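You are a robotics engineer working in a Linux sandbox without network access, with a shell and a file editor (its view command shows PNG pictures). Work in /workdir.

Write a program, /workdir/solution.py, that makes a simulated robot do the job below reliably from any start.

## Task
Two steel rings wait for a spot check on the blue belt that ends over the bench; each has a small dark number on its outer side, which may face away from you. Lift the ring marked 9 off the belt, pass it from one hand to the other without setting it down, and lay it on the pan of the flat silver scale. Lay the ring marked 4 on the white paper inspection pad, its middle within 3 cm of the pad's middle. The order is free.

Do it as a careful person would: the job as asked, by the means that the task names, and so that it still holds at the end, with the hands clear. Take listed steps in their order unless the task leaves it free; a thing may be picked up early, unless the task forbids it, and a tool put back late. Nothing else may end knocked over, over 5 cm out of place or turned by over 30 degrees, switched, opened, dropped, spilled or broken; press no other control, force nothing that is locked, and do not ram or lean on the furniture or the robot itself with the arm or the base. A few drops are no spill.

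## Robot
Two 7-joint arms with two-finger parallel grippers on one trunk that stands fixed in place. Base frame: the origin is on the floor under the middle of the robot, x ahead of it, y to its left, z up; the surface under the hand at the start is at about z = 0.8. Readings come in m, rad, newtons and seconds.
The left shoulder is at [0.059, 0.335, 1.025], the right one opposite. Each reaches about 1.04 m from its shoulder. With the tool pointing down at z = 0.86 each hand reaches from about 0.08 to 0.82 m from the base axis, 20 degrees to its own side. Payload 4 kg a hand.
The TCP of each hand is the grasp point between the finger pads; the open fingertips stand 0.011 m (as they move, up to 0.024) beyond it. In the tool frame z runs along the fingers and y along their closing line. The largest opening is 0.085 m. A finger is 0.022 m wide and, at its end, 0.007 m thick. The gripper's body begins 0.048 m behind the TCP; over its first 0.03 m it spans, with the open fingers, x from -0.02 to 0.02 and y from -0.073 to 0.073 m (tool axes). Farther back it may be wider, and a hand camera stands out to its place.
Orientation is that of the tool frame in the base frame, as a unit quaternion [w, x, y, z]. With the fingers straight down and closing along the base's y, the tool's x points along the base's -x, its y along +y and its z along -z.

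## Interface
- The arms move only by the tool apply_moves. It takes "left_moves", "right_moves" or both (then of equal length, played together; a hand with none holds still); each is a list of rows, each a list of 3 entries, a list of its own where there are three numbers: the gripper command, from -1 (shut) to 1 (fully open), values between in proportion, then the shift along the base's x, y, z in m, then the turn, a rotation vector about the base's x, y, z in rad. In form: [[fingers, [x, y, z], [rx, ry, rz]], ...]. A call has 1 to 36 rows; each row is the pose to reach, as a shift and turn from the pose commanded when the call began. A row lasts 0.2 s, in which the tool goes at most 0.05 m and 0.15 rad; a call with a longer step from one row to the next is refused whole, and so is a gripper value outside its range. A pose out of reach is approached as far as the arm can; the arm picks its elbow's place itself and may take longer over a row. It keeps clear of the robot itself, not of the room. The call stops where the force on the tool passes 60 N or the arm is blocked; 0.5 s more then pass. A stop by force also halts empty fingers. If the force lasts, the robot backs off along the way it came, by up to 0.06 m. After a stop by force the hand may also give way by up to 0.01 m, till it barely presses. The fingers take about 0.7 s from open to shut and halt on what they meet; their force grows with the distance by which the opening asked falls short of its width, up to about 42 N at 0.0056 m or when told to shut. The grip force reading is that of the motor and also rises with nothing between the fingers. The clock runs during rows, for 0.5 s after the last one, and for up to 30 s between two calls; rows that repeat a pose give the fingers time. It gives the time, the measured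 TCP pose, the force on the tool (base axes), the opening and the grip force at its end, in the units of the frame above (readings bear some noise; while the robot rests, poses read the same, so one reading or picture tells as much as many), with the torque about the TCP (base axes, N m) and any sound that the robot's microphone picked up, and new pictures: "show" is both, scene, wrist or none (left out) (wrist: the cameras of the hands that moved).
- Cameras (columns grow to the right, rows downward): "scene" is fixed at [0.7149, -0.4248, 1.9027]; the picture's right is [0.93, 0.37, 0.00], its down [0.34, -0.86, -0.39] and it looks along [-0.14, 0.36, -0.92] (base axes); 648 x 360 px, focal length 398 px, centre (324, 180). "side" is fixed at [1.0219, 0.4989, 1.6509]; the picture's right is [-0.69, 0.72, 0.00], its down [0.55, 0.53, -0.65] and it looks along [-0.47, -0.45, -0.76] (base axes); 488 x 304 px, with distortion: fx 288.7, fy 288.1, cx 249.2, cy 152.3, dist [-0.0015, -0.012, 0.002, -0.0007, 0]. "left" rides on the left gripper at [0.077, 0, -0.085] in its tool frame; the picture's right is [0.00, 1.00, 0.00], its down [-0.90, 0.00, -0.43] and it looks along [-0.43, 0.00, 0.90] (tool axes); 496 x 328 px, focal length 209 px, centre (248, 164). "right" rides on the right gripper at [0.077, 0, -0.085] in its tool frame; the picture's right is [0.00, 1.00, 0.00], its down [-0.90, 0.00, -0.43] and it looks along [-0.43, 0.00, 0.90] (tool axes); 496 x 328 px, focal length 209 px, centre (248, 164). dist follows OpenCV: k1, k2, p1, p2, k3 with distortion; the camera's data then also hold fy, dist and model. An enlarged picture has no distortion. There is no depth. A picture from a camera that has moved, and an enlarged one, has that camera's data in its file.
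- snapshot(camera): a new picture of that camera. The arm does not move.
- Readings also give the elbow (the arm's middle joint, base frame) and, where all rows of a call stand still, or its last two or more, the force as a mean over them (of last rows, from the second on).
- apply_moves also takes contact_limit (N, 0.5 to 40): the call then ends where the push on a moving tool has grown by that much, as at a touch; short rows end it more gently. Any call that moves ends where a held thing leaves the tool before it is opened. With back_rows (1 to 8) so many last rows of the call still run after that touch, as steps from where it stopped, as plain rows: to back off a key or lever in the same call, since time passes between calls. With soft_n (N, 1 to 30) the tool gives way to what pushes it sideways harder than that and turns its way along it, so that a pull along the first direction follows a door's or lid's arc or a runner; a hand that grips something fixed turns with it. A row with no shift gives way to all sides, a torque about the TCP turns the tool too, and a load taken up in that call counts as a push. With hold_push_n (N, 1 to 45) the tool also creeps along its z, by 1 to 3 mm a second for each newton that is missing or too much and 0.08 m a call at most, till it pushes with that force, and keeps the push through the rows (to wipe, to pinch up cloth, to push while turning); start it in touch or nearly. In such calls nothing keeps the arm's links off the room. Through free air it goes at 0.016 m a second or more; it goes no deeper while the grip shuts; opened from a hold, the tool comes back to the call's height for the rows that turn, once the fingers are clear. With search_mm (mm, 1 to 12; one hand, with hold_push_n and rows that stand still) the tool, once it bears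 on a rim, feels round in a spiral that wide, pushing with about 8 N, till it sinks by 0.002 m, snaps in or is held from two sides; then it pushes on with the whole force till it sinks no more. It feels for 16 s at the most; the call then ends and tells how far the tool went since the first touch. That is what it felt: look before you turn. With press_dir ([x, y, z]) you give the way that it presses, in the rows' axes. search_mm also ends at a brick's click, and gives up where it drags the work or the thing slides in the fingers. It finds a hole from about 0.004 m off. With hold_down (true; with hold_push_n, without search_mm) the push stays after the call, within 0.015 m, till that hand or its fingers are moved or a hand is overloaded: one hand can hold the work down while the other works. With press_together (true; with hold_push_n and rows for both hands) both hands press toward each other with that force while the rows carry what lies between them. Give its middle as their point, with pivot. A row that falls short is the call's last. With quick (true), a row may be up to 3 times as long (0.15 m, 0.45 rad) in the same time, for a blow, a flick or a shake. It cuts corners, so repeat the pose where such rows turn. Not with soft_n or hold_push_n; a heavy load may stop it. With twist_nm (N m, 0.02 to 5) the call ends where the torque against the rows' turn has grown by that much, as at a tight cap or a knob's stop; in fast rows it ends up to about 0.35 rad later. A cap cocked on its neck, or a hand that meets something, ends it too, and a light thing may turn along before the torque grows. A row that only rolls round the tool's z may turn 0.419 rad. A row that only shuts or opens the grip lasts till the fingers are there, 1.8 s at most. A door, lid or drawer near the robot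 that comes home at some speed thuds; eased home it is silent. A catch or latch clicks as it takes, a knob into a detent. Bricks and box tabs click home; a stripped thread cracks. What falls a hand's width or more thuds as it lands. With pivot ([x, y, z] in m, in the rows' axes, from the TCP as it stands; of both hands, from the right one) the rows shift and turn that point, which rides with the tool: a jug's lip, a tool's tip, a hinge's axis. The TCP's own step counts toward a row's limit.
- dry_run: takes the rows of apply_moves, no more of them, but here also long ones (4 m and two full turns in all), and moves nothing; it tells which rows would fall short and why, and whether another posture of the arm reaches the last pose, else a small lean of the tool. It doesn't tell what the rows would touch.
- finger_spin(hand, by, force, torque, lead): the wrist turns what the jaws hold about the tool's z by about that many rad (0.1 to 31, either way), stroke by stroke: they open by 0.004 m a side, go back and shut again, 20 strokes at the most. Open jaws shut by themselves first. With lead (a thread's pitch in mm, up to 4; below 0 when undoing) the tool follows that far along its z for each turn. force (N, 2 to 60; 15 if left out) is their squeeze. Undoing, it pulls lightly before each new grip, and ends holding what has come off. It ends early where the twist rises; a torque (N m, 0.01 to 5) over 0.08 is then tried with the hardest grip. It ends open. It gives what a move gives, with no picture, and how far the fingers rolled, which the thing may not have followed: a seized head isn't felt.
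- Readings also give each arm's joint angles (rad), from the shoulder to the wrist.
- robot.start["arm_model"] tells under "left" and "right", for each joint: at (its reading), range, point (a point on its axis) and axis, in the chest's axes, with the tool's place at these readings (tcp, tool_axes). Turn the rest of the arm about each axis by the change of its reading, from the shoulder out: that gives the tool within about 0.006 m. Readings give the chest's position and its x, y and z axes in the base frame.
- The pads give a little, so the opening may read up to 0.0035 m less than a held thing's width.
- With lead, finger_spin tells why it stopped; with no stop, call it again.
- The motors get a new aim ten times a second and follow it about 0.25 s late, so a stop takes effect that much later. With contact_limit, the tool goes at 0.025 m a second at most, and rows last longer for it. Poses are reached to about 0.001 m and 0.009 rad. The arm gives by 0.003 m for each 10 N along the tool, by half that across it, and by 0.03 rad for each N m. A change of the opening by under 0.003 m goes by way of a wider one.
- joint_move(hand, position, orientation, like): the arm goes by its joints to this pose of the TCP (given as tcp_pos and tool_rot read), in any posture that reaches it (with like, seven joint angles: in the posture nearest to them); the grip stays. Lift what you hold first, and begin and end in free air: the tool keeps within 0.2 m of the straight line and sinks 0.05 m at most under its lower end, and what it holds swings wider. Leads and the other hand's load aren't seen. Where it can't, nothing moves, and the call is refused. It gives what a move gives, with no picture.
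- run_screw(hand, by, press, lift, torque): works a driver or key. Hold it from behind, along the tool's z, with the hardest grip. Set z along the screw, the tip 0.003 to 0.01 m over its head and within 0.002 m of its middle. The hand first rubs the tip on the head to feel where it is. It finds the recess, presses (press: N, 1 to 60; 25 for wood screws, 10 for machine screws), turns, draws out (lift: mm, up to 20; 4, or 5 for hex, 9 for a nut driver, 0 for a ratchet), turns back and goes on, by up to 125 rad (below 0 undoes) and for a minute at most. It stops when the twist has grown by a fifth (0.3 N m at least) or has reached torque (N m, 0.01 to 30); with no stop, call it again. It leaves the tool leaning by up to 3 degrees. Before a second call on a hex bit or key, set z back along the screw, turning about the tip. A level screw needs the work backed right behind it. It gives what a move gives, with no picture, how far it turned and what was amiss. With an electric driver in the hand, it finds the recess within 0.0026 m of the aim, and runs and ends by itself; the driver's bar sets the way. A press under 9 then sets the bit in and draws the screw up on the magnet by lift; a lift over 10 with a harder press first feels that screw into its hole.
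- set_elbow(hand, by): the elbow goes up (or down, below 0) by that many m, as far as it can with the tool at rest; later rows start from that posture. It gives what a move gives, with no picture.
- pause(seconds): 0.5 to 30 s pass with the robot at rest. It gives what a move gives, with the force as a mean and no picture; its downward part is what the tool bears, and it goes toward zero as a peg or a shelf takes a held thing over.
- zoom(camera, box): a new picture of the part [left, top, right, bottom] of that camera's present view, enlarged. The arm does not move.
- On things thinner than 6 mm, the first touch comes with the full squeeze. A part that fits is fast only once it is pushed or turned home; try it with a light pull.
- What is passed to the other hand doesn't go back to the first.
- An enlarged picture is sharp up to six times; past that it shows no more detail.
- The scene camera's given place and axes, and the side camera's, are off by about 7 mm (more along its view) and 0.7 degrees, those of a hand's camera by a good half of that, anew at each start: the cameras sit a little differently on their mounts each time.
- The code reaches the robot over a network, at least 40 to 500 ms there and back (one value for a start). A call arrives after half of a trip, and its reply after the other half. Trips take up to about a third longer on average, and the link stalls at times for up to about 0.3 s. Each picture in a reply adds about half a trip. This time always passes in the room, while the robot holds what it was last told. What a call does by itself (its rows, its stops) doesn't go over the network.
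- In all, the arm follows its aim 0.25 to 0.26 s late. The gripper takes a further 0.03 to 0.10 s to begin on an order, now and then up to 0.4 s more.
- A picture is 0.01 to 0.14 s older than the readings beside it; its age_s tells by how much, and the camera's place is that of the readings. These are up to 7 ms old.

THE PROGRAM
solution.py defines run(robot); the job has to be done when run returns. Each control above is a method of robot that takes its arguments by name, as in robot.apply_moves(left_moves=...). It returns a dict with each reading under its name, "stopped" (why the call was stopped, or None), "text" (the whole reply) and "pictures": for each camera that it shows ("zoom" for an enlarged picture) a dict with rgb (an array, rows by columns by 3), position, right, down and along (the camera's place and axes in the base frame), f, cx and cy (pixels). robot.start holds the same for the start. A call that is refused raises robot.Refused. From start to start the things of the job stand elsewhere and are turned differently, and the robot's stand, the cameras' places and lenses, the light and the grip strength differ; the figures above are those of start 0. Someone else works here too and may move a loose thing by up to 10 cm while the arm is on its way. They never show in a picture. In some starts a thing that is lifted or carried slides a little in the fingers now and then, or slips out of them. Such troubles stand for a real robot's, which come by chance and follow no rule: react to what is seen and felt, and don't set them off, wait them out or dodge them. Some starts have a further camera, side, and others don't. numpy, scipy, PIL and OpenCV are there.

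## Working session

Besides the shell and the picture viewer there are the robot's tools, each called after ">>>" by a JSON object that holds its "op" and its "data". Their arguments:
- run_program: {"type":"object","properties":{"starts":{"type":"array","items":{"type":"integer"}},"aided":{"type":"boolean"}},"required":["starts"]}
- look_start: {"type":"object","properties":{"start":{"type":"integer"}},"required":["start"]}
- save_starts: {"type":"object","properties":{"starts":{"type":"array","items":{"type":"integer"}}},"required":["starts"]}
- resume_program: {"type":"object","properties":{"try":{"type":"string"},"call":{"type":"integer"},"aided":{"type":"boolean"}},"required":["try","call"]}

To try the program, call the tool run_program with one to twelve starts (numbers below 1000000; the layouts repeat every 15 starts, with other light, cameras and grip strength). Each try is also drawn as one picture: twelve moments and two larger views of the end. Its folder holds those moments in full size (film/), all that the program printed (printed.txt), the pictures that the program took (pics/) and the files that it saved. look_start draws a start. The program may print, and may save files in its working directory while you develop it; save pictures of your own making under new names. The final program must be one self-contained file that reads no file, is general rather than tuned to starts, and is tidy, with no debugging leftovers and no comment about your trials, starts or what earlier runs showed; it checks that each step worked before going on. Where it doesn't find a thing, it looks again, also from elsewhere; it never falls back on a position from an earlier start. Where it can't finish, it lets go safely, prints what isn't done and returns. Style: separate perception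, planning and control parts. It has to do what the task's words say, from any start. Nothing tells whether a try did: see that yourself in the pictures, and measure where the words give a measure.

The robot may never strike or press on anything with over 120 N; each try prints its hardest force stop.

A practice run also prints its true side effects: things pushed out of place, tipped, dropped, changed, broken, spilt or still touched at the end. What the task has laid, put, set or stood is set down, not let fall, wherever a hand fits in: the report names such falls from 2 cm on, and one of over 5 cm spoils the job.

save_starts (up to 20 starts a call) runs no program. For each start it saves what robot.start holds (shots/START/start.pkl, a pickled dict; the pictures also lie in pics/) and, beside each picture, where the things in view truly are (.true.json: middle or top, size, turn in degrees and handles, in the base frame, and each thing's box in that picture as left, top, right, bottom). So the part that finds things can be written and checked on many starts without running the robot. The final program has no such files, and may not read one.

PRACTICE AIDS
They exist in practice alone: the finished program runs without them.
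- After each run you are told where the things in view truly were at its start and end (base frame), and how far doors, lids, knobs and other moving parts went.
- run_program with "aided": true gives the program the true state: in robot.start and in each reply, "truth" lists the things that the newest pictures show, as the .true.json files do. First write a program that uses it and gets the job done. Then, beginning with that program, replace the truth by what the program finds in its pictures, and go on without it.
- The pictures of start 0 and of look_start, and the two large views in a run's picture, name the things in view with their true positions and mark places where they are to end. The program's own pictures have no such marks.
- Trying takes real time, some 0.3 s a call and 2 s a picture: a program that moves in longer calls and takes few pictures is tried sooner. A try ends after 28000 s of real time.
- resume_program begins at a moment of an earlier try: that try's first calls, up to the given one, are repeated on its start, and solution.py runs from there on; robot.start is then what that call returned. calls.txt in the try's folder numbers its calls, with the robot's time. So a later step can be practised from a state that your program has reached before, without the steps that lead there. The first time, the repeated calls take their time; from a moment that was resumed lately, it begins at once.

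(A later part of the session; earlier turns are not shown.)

View /workdir/runs/024_start77/film.png

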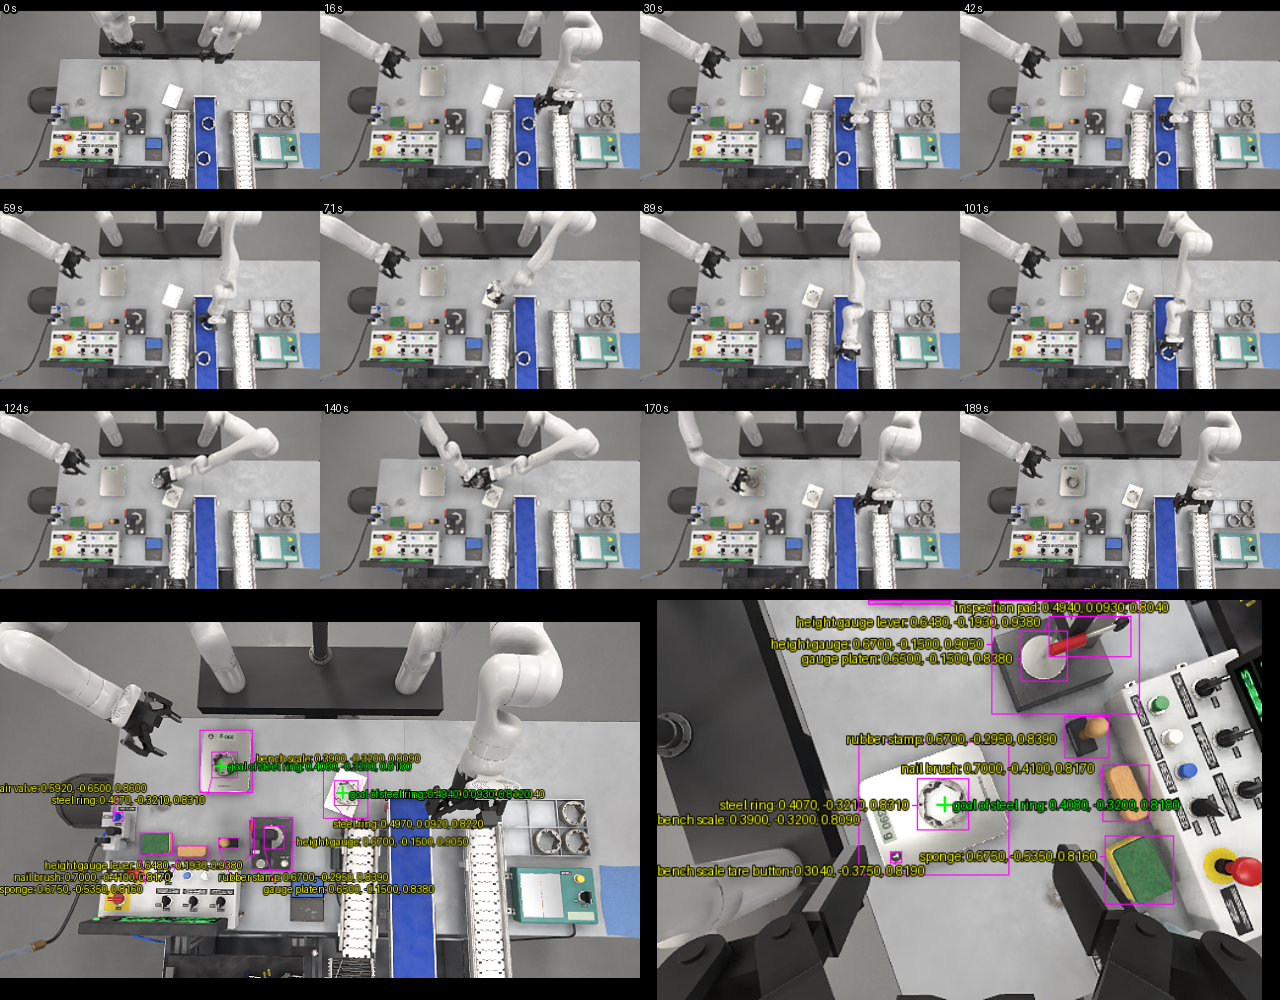

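>>> {"op": "run_program", "data": {"starts": [88,89,90,91,92,93,94,95,96,97,98,99]}}

```text
start 88: the program ran to its end; ended at 171 s after 99 calls; force stops 0; side effects: none; picture: runs/025_start88/film.png
truly, at the start (base frame, m): steel ring middle [0.951, 0.326, 0.893], turned -77.0 degrees; bench scale pan top [0.408, -0.27, 0.818], turned -90.0 degrees; steel ring middle [0.763, 0.334, 0.893], turned -162.0 degrees; inspection pad middle [0.452, 0.226, 0.804], turned -107.0 degrees; height gauge lever middle [0.648, -0.143, 0.938], turned to -0.0 degrees (shut 0.0, open 60.0); gauge platen middle [0.65, -0.1, 0.838], slid to -0.0 (shut 0.0, open 0.055); height gauge middle [0.67, -0.1, 0.905], turned -90.0 degrees; bench scale middle [0.39, -0.27, 0.809], turned -90.0 degrees; rubber stamp middle [0.67, -0.245, 0.839], turned -90.0 degrees; height gauge zero button middle [0.735, -0.055, 0.839], slid to -0.0 (shut 0.0, open 0.004); bench scale tare button middle [0.304, -0.325, 0.819], slid to -0.0 (shut 0.0, open 0.002); gauge start button middle [0.775, -0.245, 0.864], slid to -0.0 (shut 0.0, open 0.004)
truly, at the end (base frame, m): steel ring middle [0.408, -0.272, 0.831], turned -138.0 degrees; bench scale pan top [0.408, -0.27, 0.818], turned -90.0 degrees; steel ring middle [0.451, 0.226, 0.822], turned -152.0 degrees; inspection pad middle [0.452, 0.226, 0.804], turned -107.0 degrees; bench scale tare button middle [0.304, -0.325, 0.819], slid to -0.0 (shut 0.0, open 0.002); bench scale middle [0.39, -0.27, 0.809], turned -90.0 degrees; height gauge lever middle [0.648, -0.143, 0.938], turned to -0.0 degrees (shut 0.0, open 60.0); air valve middle [0.592, -0.6, 0.86], turned to 0.0 degrees (shut 0.0, open 90.0); rubber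 stamp middle [0.67, -0.245, 0.839], turned -90.0 degrees; nail brush middle [0.7, -0.36, 0.817], turned -88.0 degrees; sponge middle [0.675, -0.485, 0.816]; belt speed dial middle [0.775, -0.415, 0.87], turned to 60.0 degrees (shut 0.0, open 120.0); reset button middle [0.775, -0.355, 0.864], slid to -0.0 (shut 0.0, open 0.004)
truly, parts that move: height gauge lever turns from 0 (shut) to 60 (open) degrees: -0 at the start, -0 to -0 on the way, -0 at the end; gauge platen slides from 0 (shut) to 55 (open) mm: -0 at the start, -0 to -0 on the way, -0 at the end; height gauge zero button slides from 0 (shut) to 4 (open) mm: -0 at the start, -0 to -0 on the way, -0 at the end; bench scale tare button slides from 0 (shut) to 2 (open) mm: -0 at the start, -0 to -0 on the way, -0 at the end; gauge start button slides from 0 (shut) to 4 (open) mm: -0 at the start, -0 to -0 on the way, -0 at the end; air valve turns from 0 (shut) to 90 (open) degrees: 0 at the start, 0 to 0 on the way, 0 at the end; belt speed dial turns from 0 (shut) to 120 (open) degrees: 60 at the start, 60 to 60 on the way, 60 at the end; reset button slides from 0 (shut) to 4 (open) mm: -0 at the start, -0 to -0 on the way, -0 at the end
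Ring 9 was passed from hand to hand and laid on the scale.
Ring 4 was laid on the inspection pad.

start 89: the program ran to its end; ended at 159 s after 102 calls; force stops 0; side effects: none; picture: runs/025_start89/film.png
truly, at the start (base frame, m): steel ring middle [0.866, 0.252, 0.893], turned -118.0 degrees; bench scale pan top [0.408, -0.37, 0.818], turned -90.0 degrees; steel ring middle [0.566, 0.26, 0.893], turned -66.0 degrees; inspection pad middle [0.366, 0.033, 0.804], turned -127.0 degrees; height gauge lever middle [0.648, -0.243, 0.938], turned to -0.0 degrees (shut 0.0, open 60.0); gauge platen middle [0.65, -0.2, 0.838], slid to -0.0 (shut 0.0, open 0.055); height gauge middle [0.67, -0.2, 0.905], turned -90.0 degrees; bench scale middle [0.39, -0.37, 0.809], turned -90.0 degrees; height gauge zero button middle [0.735, -0.155, 0.839], slid to -0.0 (shut 0.0, open 0.004); rubber stamp middle [0.67, -0.345, 0.839], turned -90.0 degrees
truly, at the end (base frame, m): steel ring middle [0.407, -0.371, 0.831], turned -179.0 degrees; bench scale pan top [0.408, -0.37, 0.818], turned -90.0 degrees; steel ring middle [0.364, 0.033, 0.822], turned -147.0 degrees; inspection pad middle [0.366, 0.033, 0.804], turned -127.0 degrees; bench scale middle [0.39, -0.37, 0.809], turned -90.0 degrees; height gauge lever middle [0.648, -0.243, 0.938], turned to -0.0 degrees (shut 0.0, open 60.0); bench scale tare button middle [0.304, -0.425, 0.819], slid to -0.0 (shut 0.0, open 0.002); rubber stamp middle [0.67, -0.345, 0.839], turned -90.0 degrees; gauge platen middle [0.65, -0.2, 0.838], slid to -0.0 (shut 0.0, open 0.055); height gauge middle [0.67, -0.2, 0.905], turned -90.0 degrees; nail brush middle [0.7, -0.46, 0.817], turned -88.0 degrees
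truly, parts that move: height gauge lever turns from 0 (shut) to 60 (open) degrees: -0 at the start, -0 to -0 on the way, -0 at the end; gauge platen slides from 0 (shut) to 55 (open) mm: -0 at the start, -0 to -0 on the way, -0 at the end; height gauge zero button slides from 0 (shut) to 4 (open) mm: -0 at the start, -0 to -0 on the way, -0 at the end; bench scale tare button slides from 0 (shut) to 2 (open) mm: -0 at the start, -0 to -0 on the way, -0 at the end; gauge start button slides from 0 (shut) to 4 (open) mm: -0 at the start, -0 to -0 on the way, -0 at the end; mastering button slides from 0 (shut) to 4 (open) mm: -0 at the start, -0 to -0 on the way, -0 at the end; ramp roller turns from 0 (shut) to 360 (open) degrees: 0 at the start, 0 to 0 on the way, 0 at the end; ramp roller turns from 0 (shut) to 360 (open) degrees: 0 at the start, 0 to 0 on the way, 0 at the end
Ring 9 was passed from hand to hand and laid on the scale.
Ring 4 was laid on the inspection pad.

start 90: the program ran to its end; ended at 159 s after 95 calls; force stops 0; side effects: none; picture: runs/025_start90/film.png
truly, at the start (base frame, m): steel ring middle [0.928, 0.261, 0.893], turned -81.0 degrees; bench scale pan top [0.458, -0.37, 0.818], turned -90.0 degrees; steel ring middle [0.781, 0.258, 0.893], turned 109.0 degrees; inspection pad middle [0.37, -0.036, 0.804], turned -40.0 degrees; height gauge lever middle [0.698, -0.243, 0.938], turned to -0.0 degrees (shut 0.0, open 60.0); gauge platen middle [0.7, -0.2, 0.838], slid to -0.0 (shut 0.0, open 0.055); bench scale middle [0.44, -0.37, 0.809], turned -90.0 degrees; height gauge middle [0.72, -0.2, 0.905], turned -90.0 degrees; bench scale tare button middle [0.354, -0.425, 0.819], slid to -0.0 (shut 0.0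, open 0.002); height gauge zero button middle [0.785, -0.155, 0.839], slid to -0.0 (shut 0.0, open 0.004); rubber stamp middle [0.72, -0.345, 0.839], turned -90.0 degrees
truly, at the end (base frame, m): steel ring middle [0.459, -0.376, 0.831], turned -141.0 degrees; bench scale pan top [0.458, -0.37, 0.818], turned -90.0 degrees; steel ring middle [0.369, -0.037, 0.822], turned 29.0 degrees; inspection pad middle [0.37, -0.036, 0.804], turned -40.0 degrees; bench scale middle [0.44, -0.37, 0.809], turned -90.0 degrees; bench scale tare button middle [0.354, -0.425, 0.819], slid to -0.0 (shut 0.0, open 0.002); height gauge lever middle [0.698, -0.243, 0.938], turned to -0.0 degrees (shut 0.0, open 60.0); rubber stamp middle [0.72, -0.345, 0.839], turned -90.0 degrees; gauge platen middle [0.7, -0.2, 0.838], slid to -0.0 (shut 0.0, open 0.055)
truly, parts that move: height gauge lever turns from 0 (shut) to 60 (open) degrees: -0 at the start, -0 to -0 on the way, -0 at the end; gauge platen slides from 0 (shut) to 55 (open) mm: -0 at the start, -0 to -0 on the way, -0 at the end; bench scale tare button slides from 0 (shut) to 2 (open) mm: -0 at the start, -0 to -0 on the way, -0 at the end; height gauge zero button slides from 0 (shut) to 4 (open) mm: -0 at the start, -0 to -0 on the way, -0 at the end; ramp roller turns from 0 (shut) to 360 (open) degrees: 0 at the start, 0 to 0 on the way, 0 at the end; ramp roller turns from 0 (shut) to 360 (open) degrees: 0 at the start, 0 to 0 on the way, 0 at the end; ramp roller turns from 0 (shut) to 360 (open) degrees: 0 at the start, 0 to 0 on the way, 0 at the end; ramp roller turns from 0 (shut) to 360 (open) degrees: 0 at the start, 0 to 0 on the way, 0 at the end
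Ring 9 was passed from hand to hand and laid on the scale.
Ring 4 was laid on the inspection pad.

start 91: the program ran to its end; ended at 189 s after 96 calls; force stops 0; side effects: none; picture: runs/025_start91/film.png
truly, at the start (base frame, m): steel ring middle [0.824, 0.277, 0.893], turned 160.0 degrees; bench scale pan top [0.408, -0.32, 0.818], turned -90.0 degrees; steel ring middle [0.686, 0.303, 0.893], turned 140.0 degrees; inspection pad middle [0.493, -0.103, 0.804], turned 103.0 degrees; height gauge lever middle [0.648, -0.193, 0.938], turned to -0.0 degrees (shut 0.0, open 60.0); bench scale middle [0.39, -0.32, 0.809], turned -90.0 degrees; bench scale tare button middle [0.304, -0.375, 0.819], slid to -0.0 (shut 0.0, open 0.002); gauge platen middle [0.65, -0.15, 0.838], slid to -0.0 (shut 0.0, open 0.055); height gauge middle [0.67, -0.15, 0.905], turned -90.0 degrees
truly, at the end (base frame, m): steel ring middle [0.407, -0.322, 0.831], turned 100.0 degrees; bench scale pan top [0.408, -0.32, 0.818], turned -90.0 degrees; steel ring middle [0.494, -0.102, 0.822], turned 60.0 degrees; inspection pad middle [0.493, -0.103, 0.804], turned 103.0 degrees; bench scale middle [0.39, -0.32, 0.809], turned -90.0 degrees; bench scale tare button middle [0.304, -0.375, 0.819], slid to -0.0 (shut 0.0, open 0.002); height gauge lever middle [0.648, -0.193, 0.938], turned to -0.0 degrees (shut 0.0, open 60.0); rubber stamp middle [0.67, -0.295, 0.839], turned -90.0 degrees; nail brush middle [0.7, -0.41, 0.817], turned -88.0 degrees; air valve middle [0.592, -0.65, 0.86], turned to 0.0 degrees (shut 0.0, open 90.0); gauge platen middle [0.65, -0.15, 0.838], slid to -0.0 (shut 0.0, open 0.055); height gauge middle [0.67, -0.15, 0.905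], turned -90.0 degrees; sponge middle [0.675, -0.535, 0.816]; mastering button middle [0.775, -0.35, 0.864], slid to -0.0 (shut 0.0, open 0.004); reset button middle [0.775, -0.405, 0.864], slid to -0.0 (shut 0.0, open 0.004)
truly, parts that move: height gauge lever turns from 0 (shut) to 60 (open) degrees: -0 at the start, -0 to -0 on the way, -0 at the end; bench scale tare button slides from 0 (shut) to 2 (open) mm: -0 at the start, -0 to -0 on the way, -0 at the end; gauge platen slides from 0 (shut) to 55 (open) mm: -0 at the start, -0 to -0 on the way, -0 at the end; air valve turns from 0 (shut) to 90 (open) degrees: 0 at the start, 0 to 0 on the way, 0 at the end; mastering button slides from 0 (shut) to 4 (open) mm: -0 at the start, -0 to -0 on the way, -0 at the end; ramp roller turns from 0 (shut) to 360 (open) degrees: 0 at the start, 0 to 0 on the way, 0 at the end; ramp roller turns from 0 (shut) to 360 (open) degrees: 0 at the start, 0 to 0 on the way, 0 at the end; ramp roller turns from 0 (shut) to 360 (open) degrees: 0 at the start, 0 to 0 on the way, 0 at the end
Ring 9 was passed from hand to hand and laid on the scale.
Ring 4 was laid on the inspection pad.

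start 92: the program ran to its end; ended at 186 s after 112 calls; force stops 0; side effects: none; picture: runs/025_start92/film.png
truly, at the start (base frame, m): steel ring middle [0.881, 0.269, 0.893], turned -174.0 degrees; bench scale pan top [0.408, -0.32, 0.818], turned -90.0 degrees; steel ring middle [0.677, 0.304, 0.893], turned 60.0 degrees; inspection pad middle [0.494, 0.093, 0.804], turned -21.0 degrees; height gauge lever middle [0.648, -0.193, 0.938], turned to -0.0 degrees (shut 0.0, open 60.0); gauge platen middle [0.65, -0.15, 0.838], slid to -0.0 (shut 0.0, open 0.055); height gauge middle [0.67, -0.15, 0.905], turned -90.0 degrees; bench scale middle [0.39, -0.32, 0.809], turned -90.0 degrees; height gauge zero button middle [0.735, -0.105, 0.839], slid to -0.0 (shut 0.0, open 0.004); rubber stamp middle [0.67, -0.295, 0.839], turned -90.0 degrees; bench scale tare button middle [0.304, -0.375, 0.819], slid to -0.0 (shut 0.0, open 0.002); gauge start button middle [0.775, -0.295, 0.864], slid to -0.0 (shut 0.0, open 0.004)
truly, at the end (base frame, m): steel ring middle [0.412, -0.323, 0.831], turned 125.0 degrees; bench scale pan top [0.408, -0.32, 0.818], turned -90.0 degrees; steel ring middle [0.491, 0.111, 0.822], turned -27.0 degrees; inspection pad middle [0.494, 0.093, 0.804], turned -21.0 degrees; bench scale middle [0.39, -0.32, 0.809], turned -90.0 degrees; bench scale tare button middle [0.304, -0.375, 0.819], slid to -0.0 (shut 0.0, open 0.002); height gauge lever middle [0.648, -0.193, 0.938], turned to -0.0 degrees (shut 0.0, open 60.0); rubber stamp middle [0.67, -0.295, 0.839], turned -90.0 degrees; nail brush middle [0.7, -0.41, 0.817], turned -88.0 degrees; air valve middle [0.592, -0.65, 0.86], turned to 0.0 degrees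 (shut 0.0, open 90.0); gauge platen middle [0.65, -0.15, 0.838], slid to -0.0 (shut 0.0, open 0.055); height gauge middle [0.67, -0.15, 0.905], turned -90.0 degrees; sponge middle [0.675, -0.535, 0.816]
truly, parts that move: height gauge lever turns from 0 (shut) to 60 (open) degrees: -0 at the start, -0 to -0 on the way, -0 at the end; gauge platen slides from 0 (shut) to 55 (open) mm: -0 at the start, -0 to -0 on the way, -0 at the end; height gauge zero button slides from 0 (shut) to 4 (open) mm: -0 at the start, -0 to -0 on the way, -0 at the end; bench scale tare button slides from 0 (shut) to 2 (open) mm: -0 at the start, -0 to -0 on the way, -0 at the end; gauge start button slides from 0 (shut) to 4 (open) mm: -0 at the start, -0 to -0 on the way, -0 at the end; air valve turns from 0 (shut) to 90 (open) degrees: 0 at the start, 0 to 0 on the way, 0 at the end; mastering button slides from 0 (shut) to 4 (open) mm: -0 at the start, -0 to -0 on the way, -0 at the end; ramp roller turns from 0 (shut) to 360 (open) degrees: 0 at the start, 0 to 0 on the way, 0 at the end
Ring 9: it slipped out of the left hand.
Ring 9 was passed from hand to hand and laid on the scale.
Ring 4 was laid on the inspection pad.

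start 93: the program ran to its end; ended at 193 s after 111 calls; force stops 0; side effects: none; picture: runs/025_start93/film.png
truly, at the start (base frame, m): steel ring middle [0.834, 0.277, 0.893], turned 87.0 degrees; bench scale pan top [0.408, -0.32, 0.818], turned -90.0 degrees; steel ring middle [0.608, 0.289, 0.893], turned -14.0 degrees; inspection pad middle [0.493, 0.014, 0.804], turned -74.0 degrees; height gauge lever middle [0.648, -0.193, 0.938], turned to -0.0 degrees (shut 0.0, open 60.0); bench scale middle [0.39, -0.32, 0.809], turned -90.0 degrees; bench scale tare button middle [0.304, -0.375, 0.819], slid to -0.0 (shut 0.0, open 0.002); gauge platen middle [0.65, -0.15, 0.838], slid to -0.0 (shut 0.0, open 0.055); height gauge middle [0.67, -0.15, 0.905], turned -90.0 degrees
truly, at the end (base frame, m): steel ring middle [0.41, -0.322, 0.831], turned 24.0 degrees; bench scale pan top [0.408, -0.32, 0.818], turned -90.0 degrees; steel ring middle [0.493, 0.014, 0.822], turned 145.0 degrees; inspection pad middle [0.493, 0.014, 0.804], turned -74.0 degrees; bench scale middle [0.39, -0.32, 0.809], turned -90.0 degrees; bench scale tare button middle [0.304, -0.375, 0.819], slid to -0.0 (shut 0.0, open 0.002); height gauge lever middle [0.648, -0.193, 0.938], turned to -0.0 degrees (shut 0.0, open 60.0); rubber stamp middle [0.67, -0.295, 0.839], turned -90.0 degrees; nail brush middle [0.7, -0.41, 0.817], turned -88.0 degrees; gauge platen middle [0.65, -0.15, 0.838], slid to -0.0 (shut 0.0, open 0.055); height gauge middle [0.67, -0.15, 0.905], turned -90.0 degrees; sponge middle [0.675, -0.535, 0.816]; mastering button middle [0.775, -0.35, 0.864], slid to -0.0 (shut 0.0, open 0.004)
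truly, parts that move: height gauge lever turns from 0 (shut) to 60 (open) degrees: -0 at the start, -0 to -0 on the way, -0 at the end; bench scale tare button slides from 0 (shut) to 2 (open) mm: -0 at the start, -0 to -0 on the way, -0 at the end; gauge platen slides from 0 (shut) to 55 (open) mm: -0 at the start, -0 to -0 on the way, -0 at the end; air valve turns from 0 (shut) to 90 (open) degrees: 0 at the start, 0 to 0 on the way, 0 at the end; mastering button slides from 0 (shut) to 4 (open) mm: -0 at the start, -0 to -0 on the way, -0 at the end; height gauge zero button slides from 0 (shut) to 4 (open) mm: -0 at the start, -0 to -0 on the way, -0 at the end; tool drawer slides from 0 (shut) to 360 (open) mm: 0 at the start, 0 to 0 on the way, 0 at the end; gauge start button slides from 0 (shut) to 4 (open) mm: -0 at the start, -0 to -0 on the way, -0 at the end
Ring 4: it slipped out of the left hand.
Ring 9 was passed from hand to hand and laid on the scale.
Ring 4 was laid on the inspection pad.

start 94: the program ran to its end; ended at 218 s after 126 calls; force stops 0; side effects: none; picture: runs/025_start94/film.png
truly, at the start (base frame, m): steel ring middle [0.959, 0.276, 0.893], turned 24.0 degrees; bench scale pan top [0.408, -0.32, 0.818], turned -90.0 degrees; steel ring middle [0.574, 0.306, 0.893], turned -135.0 degrees; inspection pad middle [0.454, 0.034, 0.804], turned 167.0 degrees; height gauge lever middle [0.648, -0.193, 0.938], turned to -0.0 degrees (shut 0.0, open 60.0); bench scale middle [0.39, -0.32, 0.809], turned -90.0 degrees; bench scale tare button middle [0.304, -0.375, 0.819], slid to -0.0 (shut 0.0, open 0.002); gauge platen middle [0.65, -0.15, 0.838], slid to -0.0 (shut 0.0, open 0.055)
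truly, at the end (base frame, m): steel ring middle [0.409, -0.32, 0.831], turned -35.0 degrees; bench scale pan top [0.408, -0.32, 0.818], turned -90.0 degrees; steel ring middle [0.454, 0.036, 0.822], turned 65.0 degrees; inspection pad middle [0.454, 0.034, 0.804], turned 167.0 degrees; bench scale middle [0.39, -0.32, 0.809], turned -90.0 degrees; bench scale tare button middle [0.304, -0.375, 0.819], slid to -0.0 (shut 0.0, open 0.002); height gauge lever middle [0.648, -0.193, 0.938], turned to -0.0 degrees (shut 0.0, open 60.0); rubber stamp middle [0.67, -0.295, 0.839], turned -90.0 degrees; nail brush middle [0.7, -0.41, 0.817], turned -88.0 degrees; air valve middle [0.592, -0.65, 0.86], turned to 0.0 degrees (shut 0.0, open 90.0); gauge platen middle [0.65, -0.15, 0.838], slid to -0.0 (shut 0.0, open 0.055); height gauge middle [0.67, -0.15, 0.905], turned -90.0 degrees; sponge middle [0.675, -0.535, 0.816]; mastering button middle [0.775, -0.35, 0.864], slid to -0.0 (shut 0.0, open 0.004); reset button middle [0.775, -0.405, 0.864], slid to -0.0 (shut 0.0, open 0.004)
truly, parts that move: height gauge lever turns from 0 (shut) to 60 (open) degrees: -0 at the start, -0 to -0 on the way, -0 at the end; bench scale tare button slides from 0 (shut) to 2 (open) mm: -0 at the start, -0 to -0 on the way, -0 at the end; gauge platen slides from 0 (shut) to 55 (open) mm: -0 at the start, -0 to -0 on the way, -0 at the end; air valve turns from 0 (shut) to 90 (open) degrees: 0 at the start, 0 to 0 on the way, 0 at the end; mastering button slides from 0 (shut) to 4 (open) mm: -0 at the start, -0 to -0 on the way, -0 at the end; height gauge zero button slides from 0 (shut) to 4 (open) mm: -0 at the start, -0 to -0 on the way, -0 at the end; tool drawer slides from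 0 (shut) to 360 (open) mm: 0 at the start, 0 to 0 on the way, 0 at the end; ramp roller turns from 0 (shut) to 360 (open) degrees: 0 at the start, 0 to 0 on the way, 0 at the end
Ring 4: it slipped out of the left hand.
Ring 4: it slipped out of the left hand.
Ring 9 was passed from hand to hand and laid on the scale.
Ring 4 was laid on the inspection pad.

start 95: the program ran to its end; ended at 205 s after 111 calls; force stops 0; side effects: none; picture: runs/025_start95/film.png
truly, at the start (base frame, m): steel ring middle [0.927, 0.31, 0.893], turned -47.0 degrees; bench scale pan top [0.408, -0.32, 0.818], turned -90.0 degrees; steel ring middle [0.813, 0.263, 0.893], turned -92.0 degrees; inspection pad middle [0.379, -0.035, 0.804], turned -178.0 degrees; height gauge lever middle [0.648, -0.193, 0.938], turned to -0.0 degrees (shut 0.0, open 60.0); gauge platen middle [0.65, -0.15, 0.838], slid to -0.0 (shut 0.0, open 0.055); bench scale middle [0.39, -0.32, 0.809], turned -90.0 degrees; height gauge middle [0.67, -0.15, 0.905], turned -90.0 degrees; bench scale tare button middle [0.304, -0.375, 0.819], slid to -0.0 (shut 0.0, open 0.002); rubber stamp middle [0.67, -0.295, 0.839], turned -90.0 degrees; height gauge zero button middle [0.735, -0.105, 0.839], slid to -0.0 (shut 0.0, open 0.004); gauge start button middle [0.775, -0.295, 0.864], slid to -0.0 (shut 0.0, open 0.004)
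truly, at the end (base frame, m): steel ring middle [0.411, -0.32, 0.831], turned -108.0 degrees; bench scale pan top [0.408, -0.32, 0.818], turned -90.0 degrees; steel ring middle [0.377, -0.033, 0.822], turned -173.0 degrees; inspection pad middle [0.379, -0.035, 0.804], turned -178.0 degrees; bench scale middle [0.39, -0.32, 0.809], turned -90.0 degrees; bench scale tare button middle [0.304, -0.375, 0.819], slid to -0.0 (shut 0.0, open 0.002); height gauge lever middle [0.648, -0.193, 0.938], turned to -0.0 degrees (shut 0.0, open 60.0); rubber stamp middle [0.67, -0.295, 0.839], turned -90.0 degrees; nail brush middle [0.7, -0.41, 0.817], turned -88.0 degrees; air valve middle [0.592, -0.65, 0.86], turned to 0.0 degrees (shut 0.0, open 90.0); gauge platen middle [0.65, -0.15, 0.838], slid to -0.0 (shut 0.0, open 0.055); height gauge middle [0.67, -0.15, 0.905], turned -90.0 degrees; sponge middle [0.675, -0.535, 0.816]
truly, parts that move: height gauge lever turns from 0 (shut) to 60 (open) degrees: -0 at the start, -0 to -0 on the way, -0 at the end; gauge platen slides from 0 (shut) to 55 (open) mm: -0 at the start, -0 to -0 on the way, -0 at the end; bench scale tare button slides from 0 (shut) to 2 (open) mm: -0 at the start, -0 to -0 on the way, -0 at the end; height gauge zero button slides from 0 (shut) to 4 (open) mm: -0 at the start, -0 to -0 on the way, -0 at the end; gauge start button slides from 0 (shut) to 4 (open) mm: -0 at the start, -0 to -0 on the way, -0 at the end; air valve turns from 0 (shut) to 90 (open) degrees: 0 at the start, 0 to 0 on the way, 0 at the end; mastering button slides from 0 (shut) to 4 (open) mm: -0 at the start, -0 to -0 on the way, -0 at the end; ramp roller turns from 0 (shut) to 360 (open) degrees: 0 at the start, 0 to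 0 on the way, 0 at the end
Ring 4: it slipped out of the left hand.
Ring 9 was passed from hand to hand and laid on the scale.
Ring 4 was laid on the inspection pad.

start 96: the program ran to its end; ended at 233 s after 150 calls; force stops 0; side effects: none; picture: runs/025_start96/film.png
truly, at the start (base frame, m): steel ring middle [0.939, 0.355, 0.893], turned -171.0 degrees; bench scale pan top [0.458, -0.27, 0.818], turned -90.0 degrees; steel ring middle [0.721, 0.336, 0.893], turned -70.0 degrees; inspection pad middle [0.508, 0.033, 0.804], turned -18.0 degrees; bench scale middle [0.44, -0.27, 0.809], turned -90.0 degrees; bench scale tare button middle [0.354, -0.325, 0.819], slid to -0.0 (shut 0.0, open 0.002); height gauge lever middle [0.698, -0.143, 0.938], turned to -0.0 degrees (shut 0.0, open 60.0)
truly, at the end (base frame, m): steel ring middle [0.459, -0.275, 0.831], turned 129.0 degrees; bench scale pan top [0.458, -0.27, 0.818], turned -90.0 degrees; steel ring middle [0.505, 0.032, 0.822], turned -153.0 degrees; inspection pad middle [0.508, 0.033, 0.804], turned -18.0 degrees; bench scale tare button middle [0.354, -0.325, 0.819], slid to -0.0 (shut 0.0, open 0.002); bench scale middle [0.44, -0.27, 0.809], turned -90.0 degrees; height gauge lever middle [0.698, -0.143, 0.938], turned to -0.0 degrees (shut 0.0, open 60.0); air valve middle [0.642, -0.6, 0.86], turned to 0.0 degrees (shut 0.0, open 90.0)
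truly, parts that move: bench scale tare button slides from 0 (shut) to 2 (open) mm: -0 at the start, -0 to -0 on the way, -0 at the end; height gauge lever turns from 0 (shut) to 60 (open) degrees: -0 at the start, -0 to -0 on the way, -0 at the end; air valve turns from 0 (shut) to 90 (open) degrees: 0 at the start, 0 to 0 on the way, 0 at the end; ramp roller turns from 0 (shut) to 360 (open) degrees: 0 at the start, 0 to 0 on the way, 0 at the end; ramp roller turns from 0 (shut) to 360 (open) degrees: 0 at the start, 0 to 0 on the way, 0 at the end; height gauge zero button slides from 0 (shut) to 4 (open) mm: -0 at the start, -0 to -0 on the way, -0 at the end; ramp roller turns from 0 (shut) to 360 (open) degrees: 0 at the start, 0 to 0 on the way, 0 at the end; ramp roller turns from 0 (shut) to 360 (open) degrees: 0 at the start, 0 to 0 on the way, 0 at the end
Ring 4: it slipped out of the left hand.
Ring 4: it slipped out of the left hand.
Ring 4: it slipped out of the left hand.
Ring 9: it slipped out of the left hand.
Ring 9 was passed from hand to hand and laid on the scale.
Ring 4 was laid on the inspection pad.

start 97: the program ran to its end; ended at 200 s after 124 calls; force stops 0; side effects: none; picture: runs/025_start97/film.png
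truly, at the start (base frame, m): steel ring middle [0.89, 0.327, 0.893], turned -27.0 degrees; bench scale pan top [0.408, -0.27, 0.818], turned -90.0 degrees; steel ring middle [0.614, 0.358, 0.893], turned 1.0 degrees; inspection pad middle [0.468, 0.114, 0.804], turned -147.0 degrees; height gauge lever middle [0.648, -0.143, 0.938], turned to -0.0 degrees (shut 0.0, open 60.0); bench scale middle [0.39, -0.27, 0.809], turned -90.0 degrees; gauge platen middle [0.65, -0.1, 0.838], slid to -0.0 (shut 0.0, open 0.055); height gauge middle [0.67, -0.1, 0.905], turned -90.0 degrees; bench scale tare button middle [0.304, -0.325, 0.819], slid to -0.0 (shut 0.0, open 0.002)
truly, at the end (base frame, m): steel ring middle [0.408, -0.269, 0.831], turned -86.0 degrees; bench scale pan top [0.408, -0.27, 0.818], turned -90.0 degrees; steel ring middle [0.469, 0.114, 0.822], turned -79.0 degrees; inspection pad middle [0.468, 0.114, 0.804], turned -147.0 degrees; bench scale tare button middle [0.304, -0.325, 0.819], slid to -0.0 (shut 0.0, open 0.002); bench scale middle [0.39, -0.27, 0.809], turned -90.0 degrees; height gauge lever middle [0.648, -0.143, 0.938], turned to -0.0 degrees (shut 0.0, open 60.0); air valve middle [0.592, -0.6, 0.86], turned to 0.0 degrees (shut 0.0, open 90.0); rubber stamp middle [0.67, -0.245, 0.839], turned -90.0 degrees; nail brush middle [0.7, -0.36, 0.817], turned -88.0 degrees; sponge middle [0.675, -0.485, 0.816]; belt speed dial middle [0.775, -0.415, 0.87], turned to 60.0 degrees (shut 0.0, open 120.0)
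truly, parts that move: height gauge lever turns from 0 (shut) to 60 (open) degrees: -0 at the start, -0 to -0 on the way, -0 at the end; gauge platen slides from 0 (shut) to 55 (open) mm: -0 at the start, -0 to -0 on the way, -0 at the end; bench scale tare button slides from 0 (shut) to 2 (open) mm: -0 at the start, -0 to -0 on the way, -0 at the end; air valve turns from 0 (shut) to 90 (open) degrees: 0 at the start, 0 to 0 on the way, 0 at the end; belt speed dial turns from 0 (shut) to 120 (open) degrees: 60 at the start, 60 to 60 on the way, 60 at the end; reset button slides from 0 (shut) to 4 (open) mm: -0 at the start, -0 to -0 on the way, -0 at the end; demagnetiser pulse button slides from 0 (shut) to 4 (open) mm: -0 at the start, -0 to -0 on the way, -0 at the end; demagnetiser switch turns from 0 (shut) to 60 (open) degrees: 0 at the start, 0 to 0 on the way, 0 at the end
Ring 9: it slipped out of the left hand.
Ring 9 was passed from hand to hand and laid on the scale.
Ring 4 was laid on the inspection pad.

start 98: the program ran to its end; ended at 165 s after 110 calls; force stops 0; side effects: none; picture: runs/025_start98/film.png
truly, at the start (base frame, m): steel ring middle [0.872, 0.298, 0.893], turned 113.0 degrees; bench scale pan top [0.458, -0.32, 0.818], turned -90.0 degrees; steel ring middle [0.721, 0.265, 0.893], turned 2.0 degrees; inspection pad middle [0.426, 0.101, 0.804], turned 85.0 degrees; height gauge lever middle [0.698, -0.193, 0.938], turned to -0.0 degrees (shut 0.0, open 60.0); bench scale middle [0.44, -0.32, 0.809], turned -90.0 degrees; bench scale tare button middle [0.354, -0.375, 0.819], slid to -0.0 (shut 0.0, open 0.002); gauge platen middle [0.7, -0.15, 0.838], slid to -0.0 (shut 0.0, open 0.055); height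 gauge middle [0.72, -0.15, 0.905], turned -90.0 degrees; rubber stamp middle [0.72, -0.295, 0.839], turned -90.0 degrees; height gauge zero button middle [0.785, -0.105, 0.839], slid to -0.0 (shut 0.0, open 0.004)
truly, at the end (base frame, m): steel ring middle [0.457, -0.321, 0.831], turned 35.0 degrees; bench scale pan top [0.458, -0.32, 0.818], turned -90.0 degrees; steel ring middle [0.425, 0.099, 0.822], turned -75.0 degrees; inspection pad middle [0.426, 0.101, 0.804], turned 85.0 degrees; bench scale tare button middle [0.354, -0.375, 0.819], slid to -0.0 (shut 0.0, open 0.002); bench scale middle [0.44, -0.32, 0.809], turned -90.0 degrees; height gauge lever middle [0.698, -0.193, 0.938], turned to -0.0 degrees (shut 0.0, open 60.0); rubber stamp middle [0.72, -0.295, 0.839], turned -90.0 degrees
truly, parts that move: height gauge lever turns from 0 (shut) to 60 (open) degrees: -0 at the start, -0 to -0 on the way, -0 at the end; bench scale tare button slides from 0 (shut) to 2 (open) mm: -0 at the start, -0 to -0 on the way, -0 at the end; gauge platen slides from 0 (shut) to 55 (open) mm: -0 at the start, -0 to -0 on the way, -0 at the end; height gauge zero button slides from 0 (shut) to 4 (open) mm: -0 at the start, -0 to -0 on the way, -0 at the end; ramp roller turns from 0 (shut) to 360 (open) degrees: 0 at the start, 0 to 0 on the way, 0 at the end; ramp roller turns from 0 (shut) to 360 (open) degrees: 0 at the start, 0 to 0 on the way, 0 at the end; ramp roller turns from 0 (shut) to 360 (open) degrees: 0 at the start, 0 to 0 on the way, 0 at the end; ramp roller turns from 0 (shut) to 360 (open) degrees: 0 at the start, 0 to 0 on the way, 0 at the end
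Ring 9: it slipped out of the right hand.
Ring 9 was passed from hand to hand and laid on the scale.
Ring 4 was laid on the inspection pad.

start 99: the program ran to its end; ended at 251 s after 63 calls; force stops 0; side effects: ring was dragged, not carried; picture: runs/025_start99/film.png
truly, at the start (base frame, m): steel ring middle [1.018, 0.356, 0.893], turned -127.0 degrees; bench scale pan top [0.408, -0.27, 0.818], turned -90.0 degrees; steel ring middle [0.846, 0.338, 0.893], turned -99.0 degrees; inspection pad middle [0.366, -0.018, 0.804], turned 34.0 degrees; height gauge lever middle [0.648, -0.143, 0.938], turned to -0.0 degrees (shut 0.0, open 60.0); bench scale middle [0.39, -0.27, 0.809], turned -90.0 degrees; gauge platen middle [0.65, -0.1, 0.838], slid to -0.0 (shut 0.0, open 0.055); height gauge middle [0.67, -0.1, 0.905], turned -90.0 degrees; bench scale tare button middle [0.304, -0.325, 0.819], slid to -0.0 (shut 0.0, open 0.002); rubber stamp middle [0.67, -0.245, 0.839], turned -90.0 degrees; height gauge zero button middle [0.735, -0.055, 0.839], slid to -0.0 (shut 0.0, open 0.004); gauge start button middle [0.775, -0.245, 0.864], slid to -0.0 (shut 0.0, open 0.004); tool drawer middle [0.403, -0.28, 0.687], slid to 0.0 (shut 0.0, open 0.36); nail brush middle [0.7, -0.36, 0.817], turned -88.0 degrees; mastering button middle [0.775, -0.3, 0.864], slid to -0.0 (shut 0.0, open 0.004)
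truly, at the end (base frame, m): steel ring middle [1.103, 0.336, 0.893], turned -119.0 degrees; bench scale pan top [0.408, -0.27, 0.818], turned -90.0 degrees; steel ring middle [0.368, -0.017, 0.822], turned -178.0 degrees; inspection pad middle [0.366, -0.018, 0.804], turned 34.0 degrees; bench scale tare button middle [0.304, -0.325, 0.819], slid to -0.0 (shut 0.0, open 0.002); bench scale middle [0.39, -0.27, 0.809], turned -90.0 degrees; height gauge lever middle [0.648, -0.143, 0.938], turned to -0.0 degrees (shut 0.0, open 60.0); air valve middle [0.592, -0.6, 0.86], turned to 0.0 degrees (shut 0.0, open 90.0); rubber stamp middle [0.67, -0.245, 0.839], turned -90.0 degrees; nail brush middle [0.7, -0.36, 0.817], turned -88.0 degrees; sponge middle [0.675, -0.485, 0.816]; belt speed dial middle [0.775, -0.415, 0.87], turned to 60.0 degrees (shut 0.0, open 120.0); reset button middle [0.775, -0.355, 0.864], slid to -0.0 (shut 0.0, open 0.004)
truly, parts that move: height gauge lever turns from 0 (shut) to 60 (open) degrees: -0 at the start, -0 to -0 on the way, -0 at the end; gauge platen slides from 0 (shut) to 55 (open) mm: -0 at the start, -0 to -0 on the way, -0 at the end; bench scale tare button slides from 0 (shut) to 2 (open) mm: -0 at the start, -0 to -0 on the way, -0 at the end; height gauge zero button slides from 0 (shut) to 4 (open) mm: -0 at the start, -0 to -0 on the way, -0 at the end; gauge start button slides from 0 (shut) to 4 (open) mm: -0 at the start, -0 to -0 on the way, -0 at the end; tool drawer slides from 0 (shut) to 360 (open) mm: 0 at the start, 0 to 0 on the way, 0 at the end; mastering button slides from 0 (shut) to 4 (open) mm: -0 at the start, -0 to -0 on the way, -0 at the end; air valve turns from 0 (shut) to 90 (open) degrees: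 0 at the start, 0 to 0 on the way, 0 at the end
Ring 9: there is no room to take it.
Ring 9: there is no room to take it.
Ring 9: there is no room to take it.
Ring 9: there is no room to take it.
Ring 9: there is no room to take it.
Ring 9: there is no room to take it.
Ring 9: there is no room to take it.
Ring 9: there is no room to take it.
Ring 9: there is no room to take it.
Ring 9: there is no room to take it.
Not done: ring 9 was not passed from hand to hand and laid on the scale.
Ring 4 was laid on the inspection pad.
```

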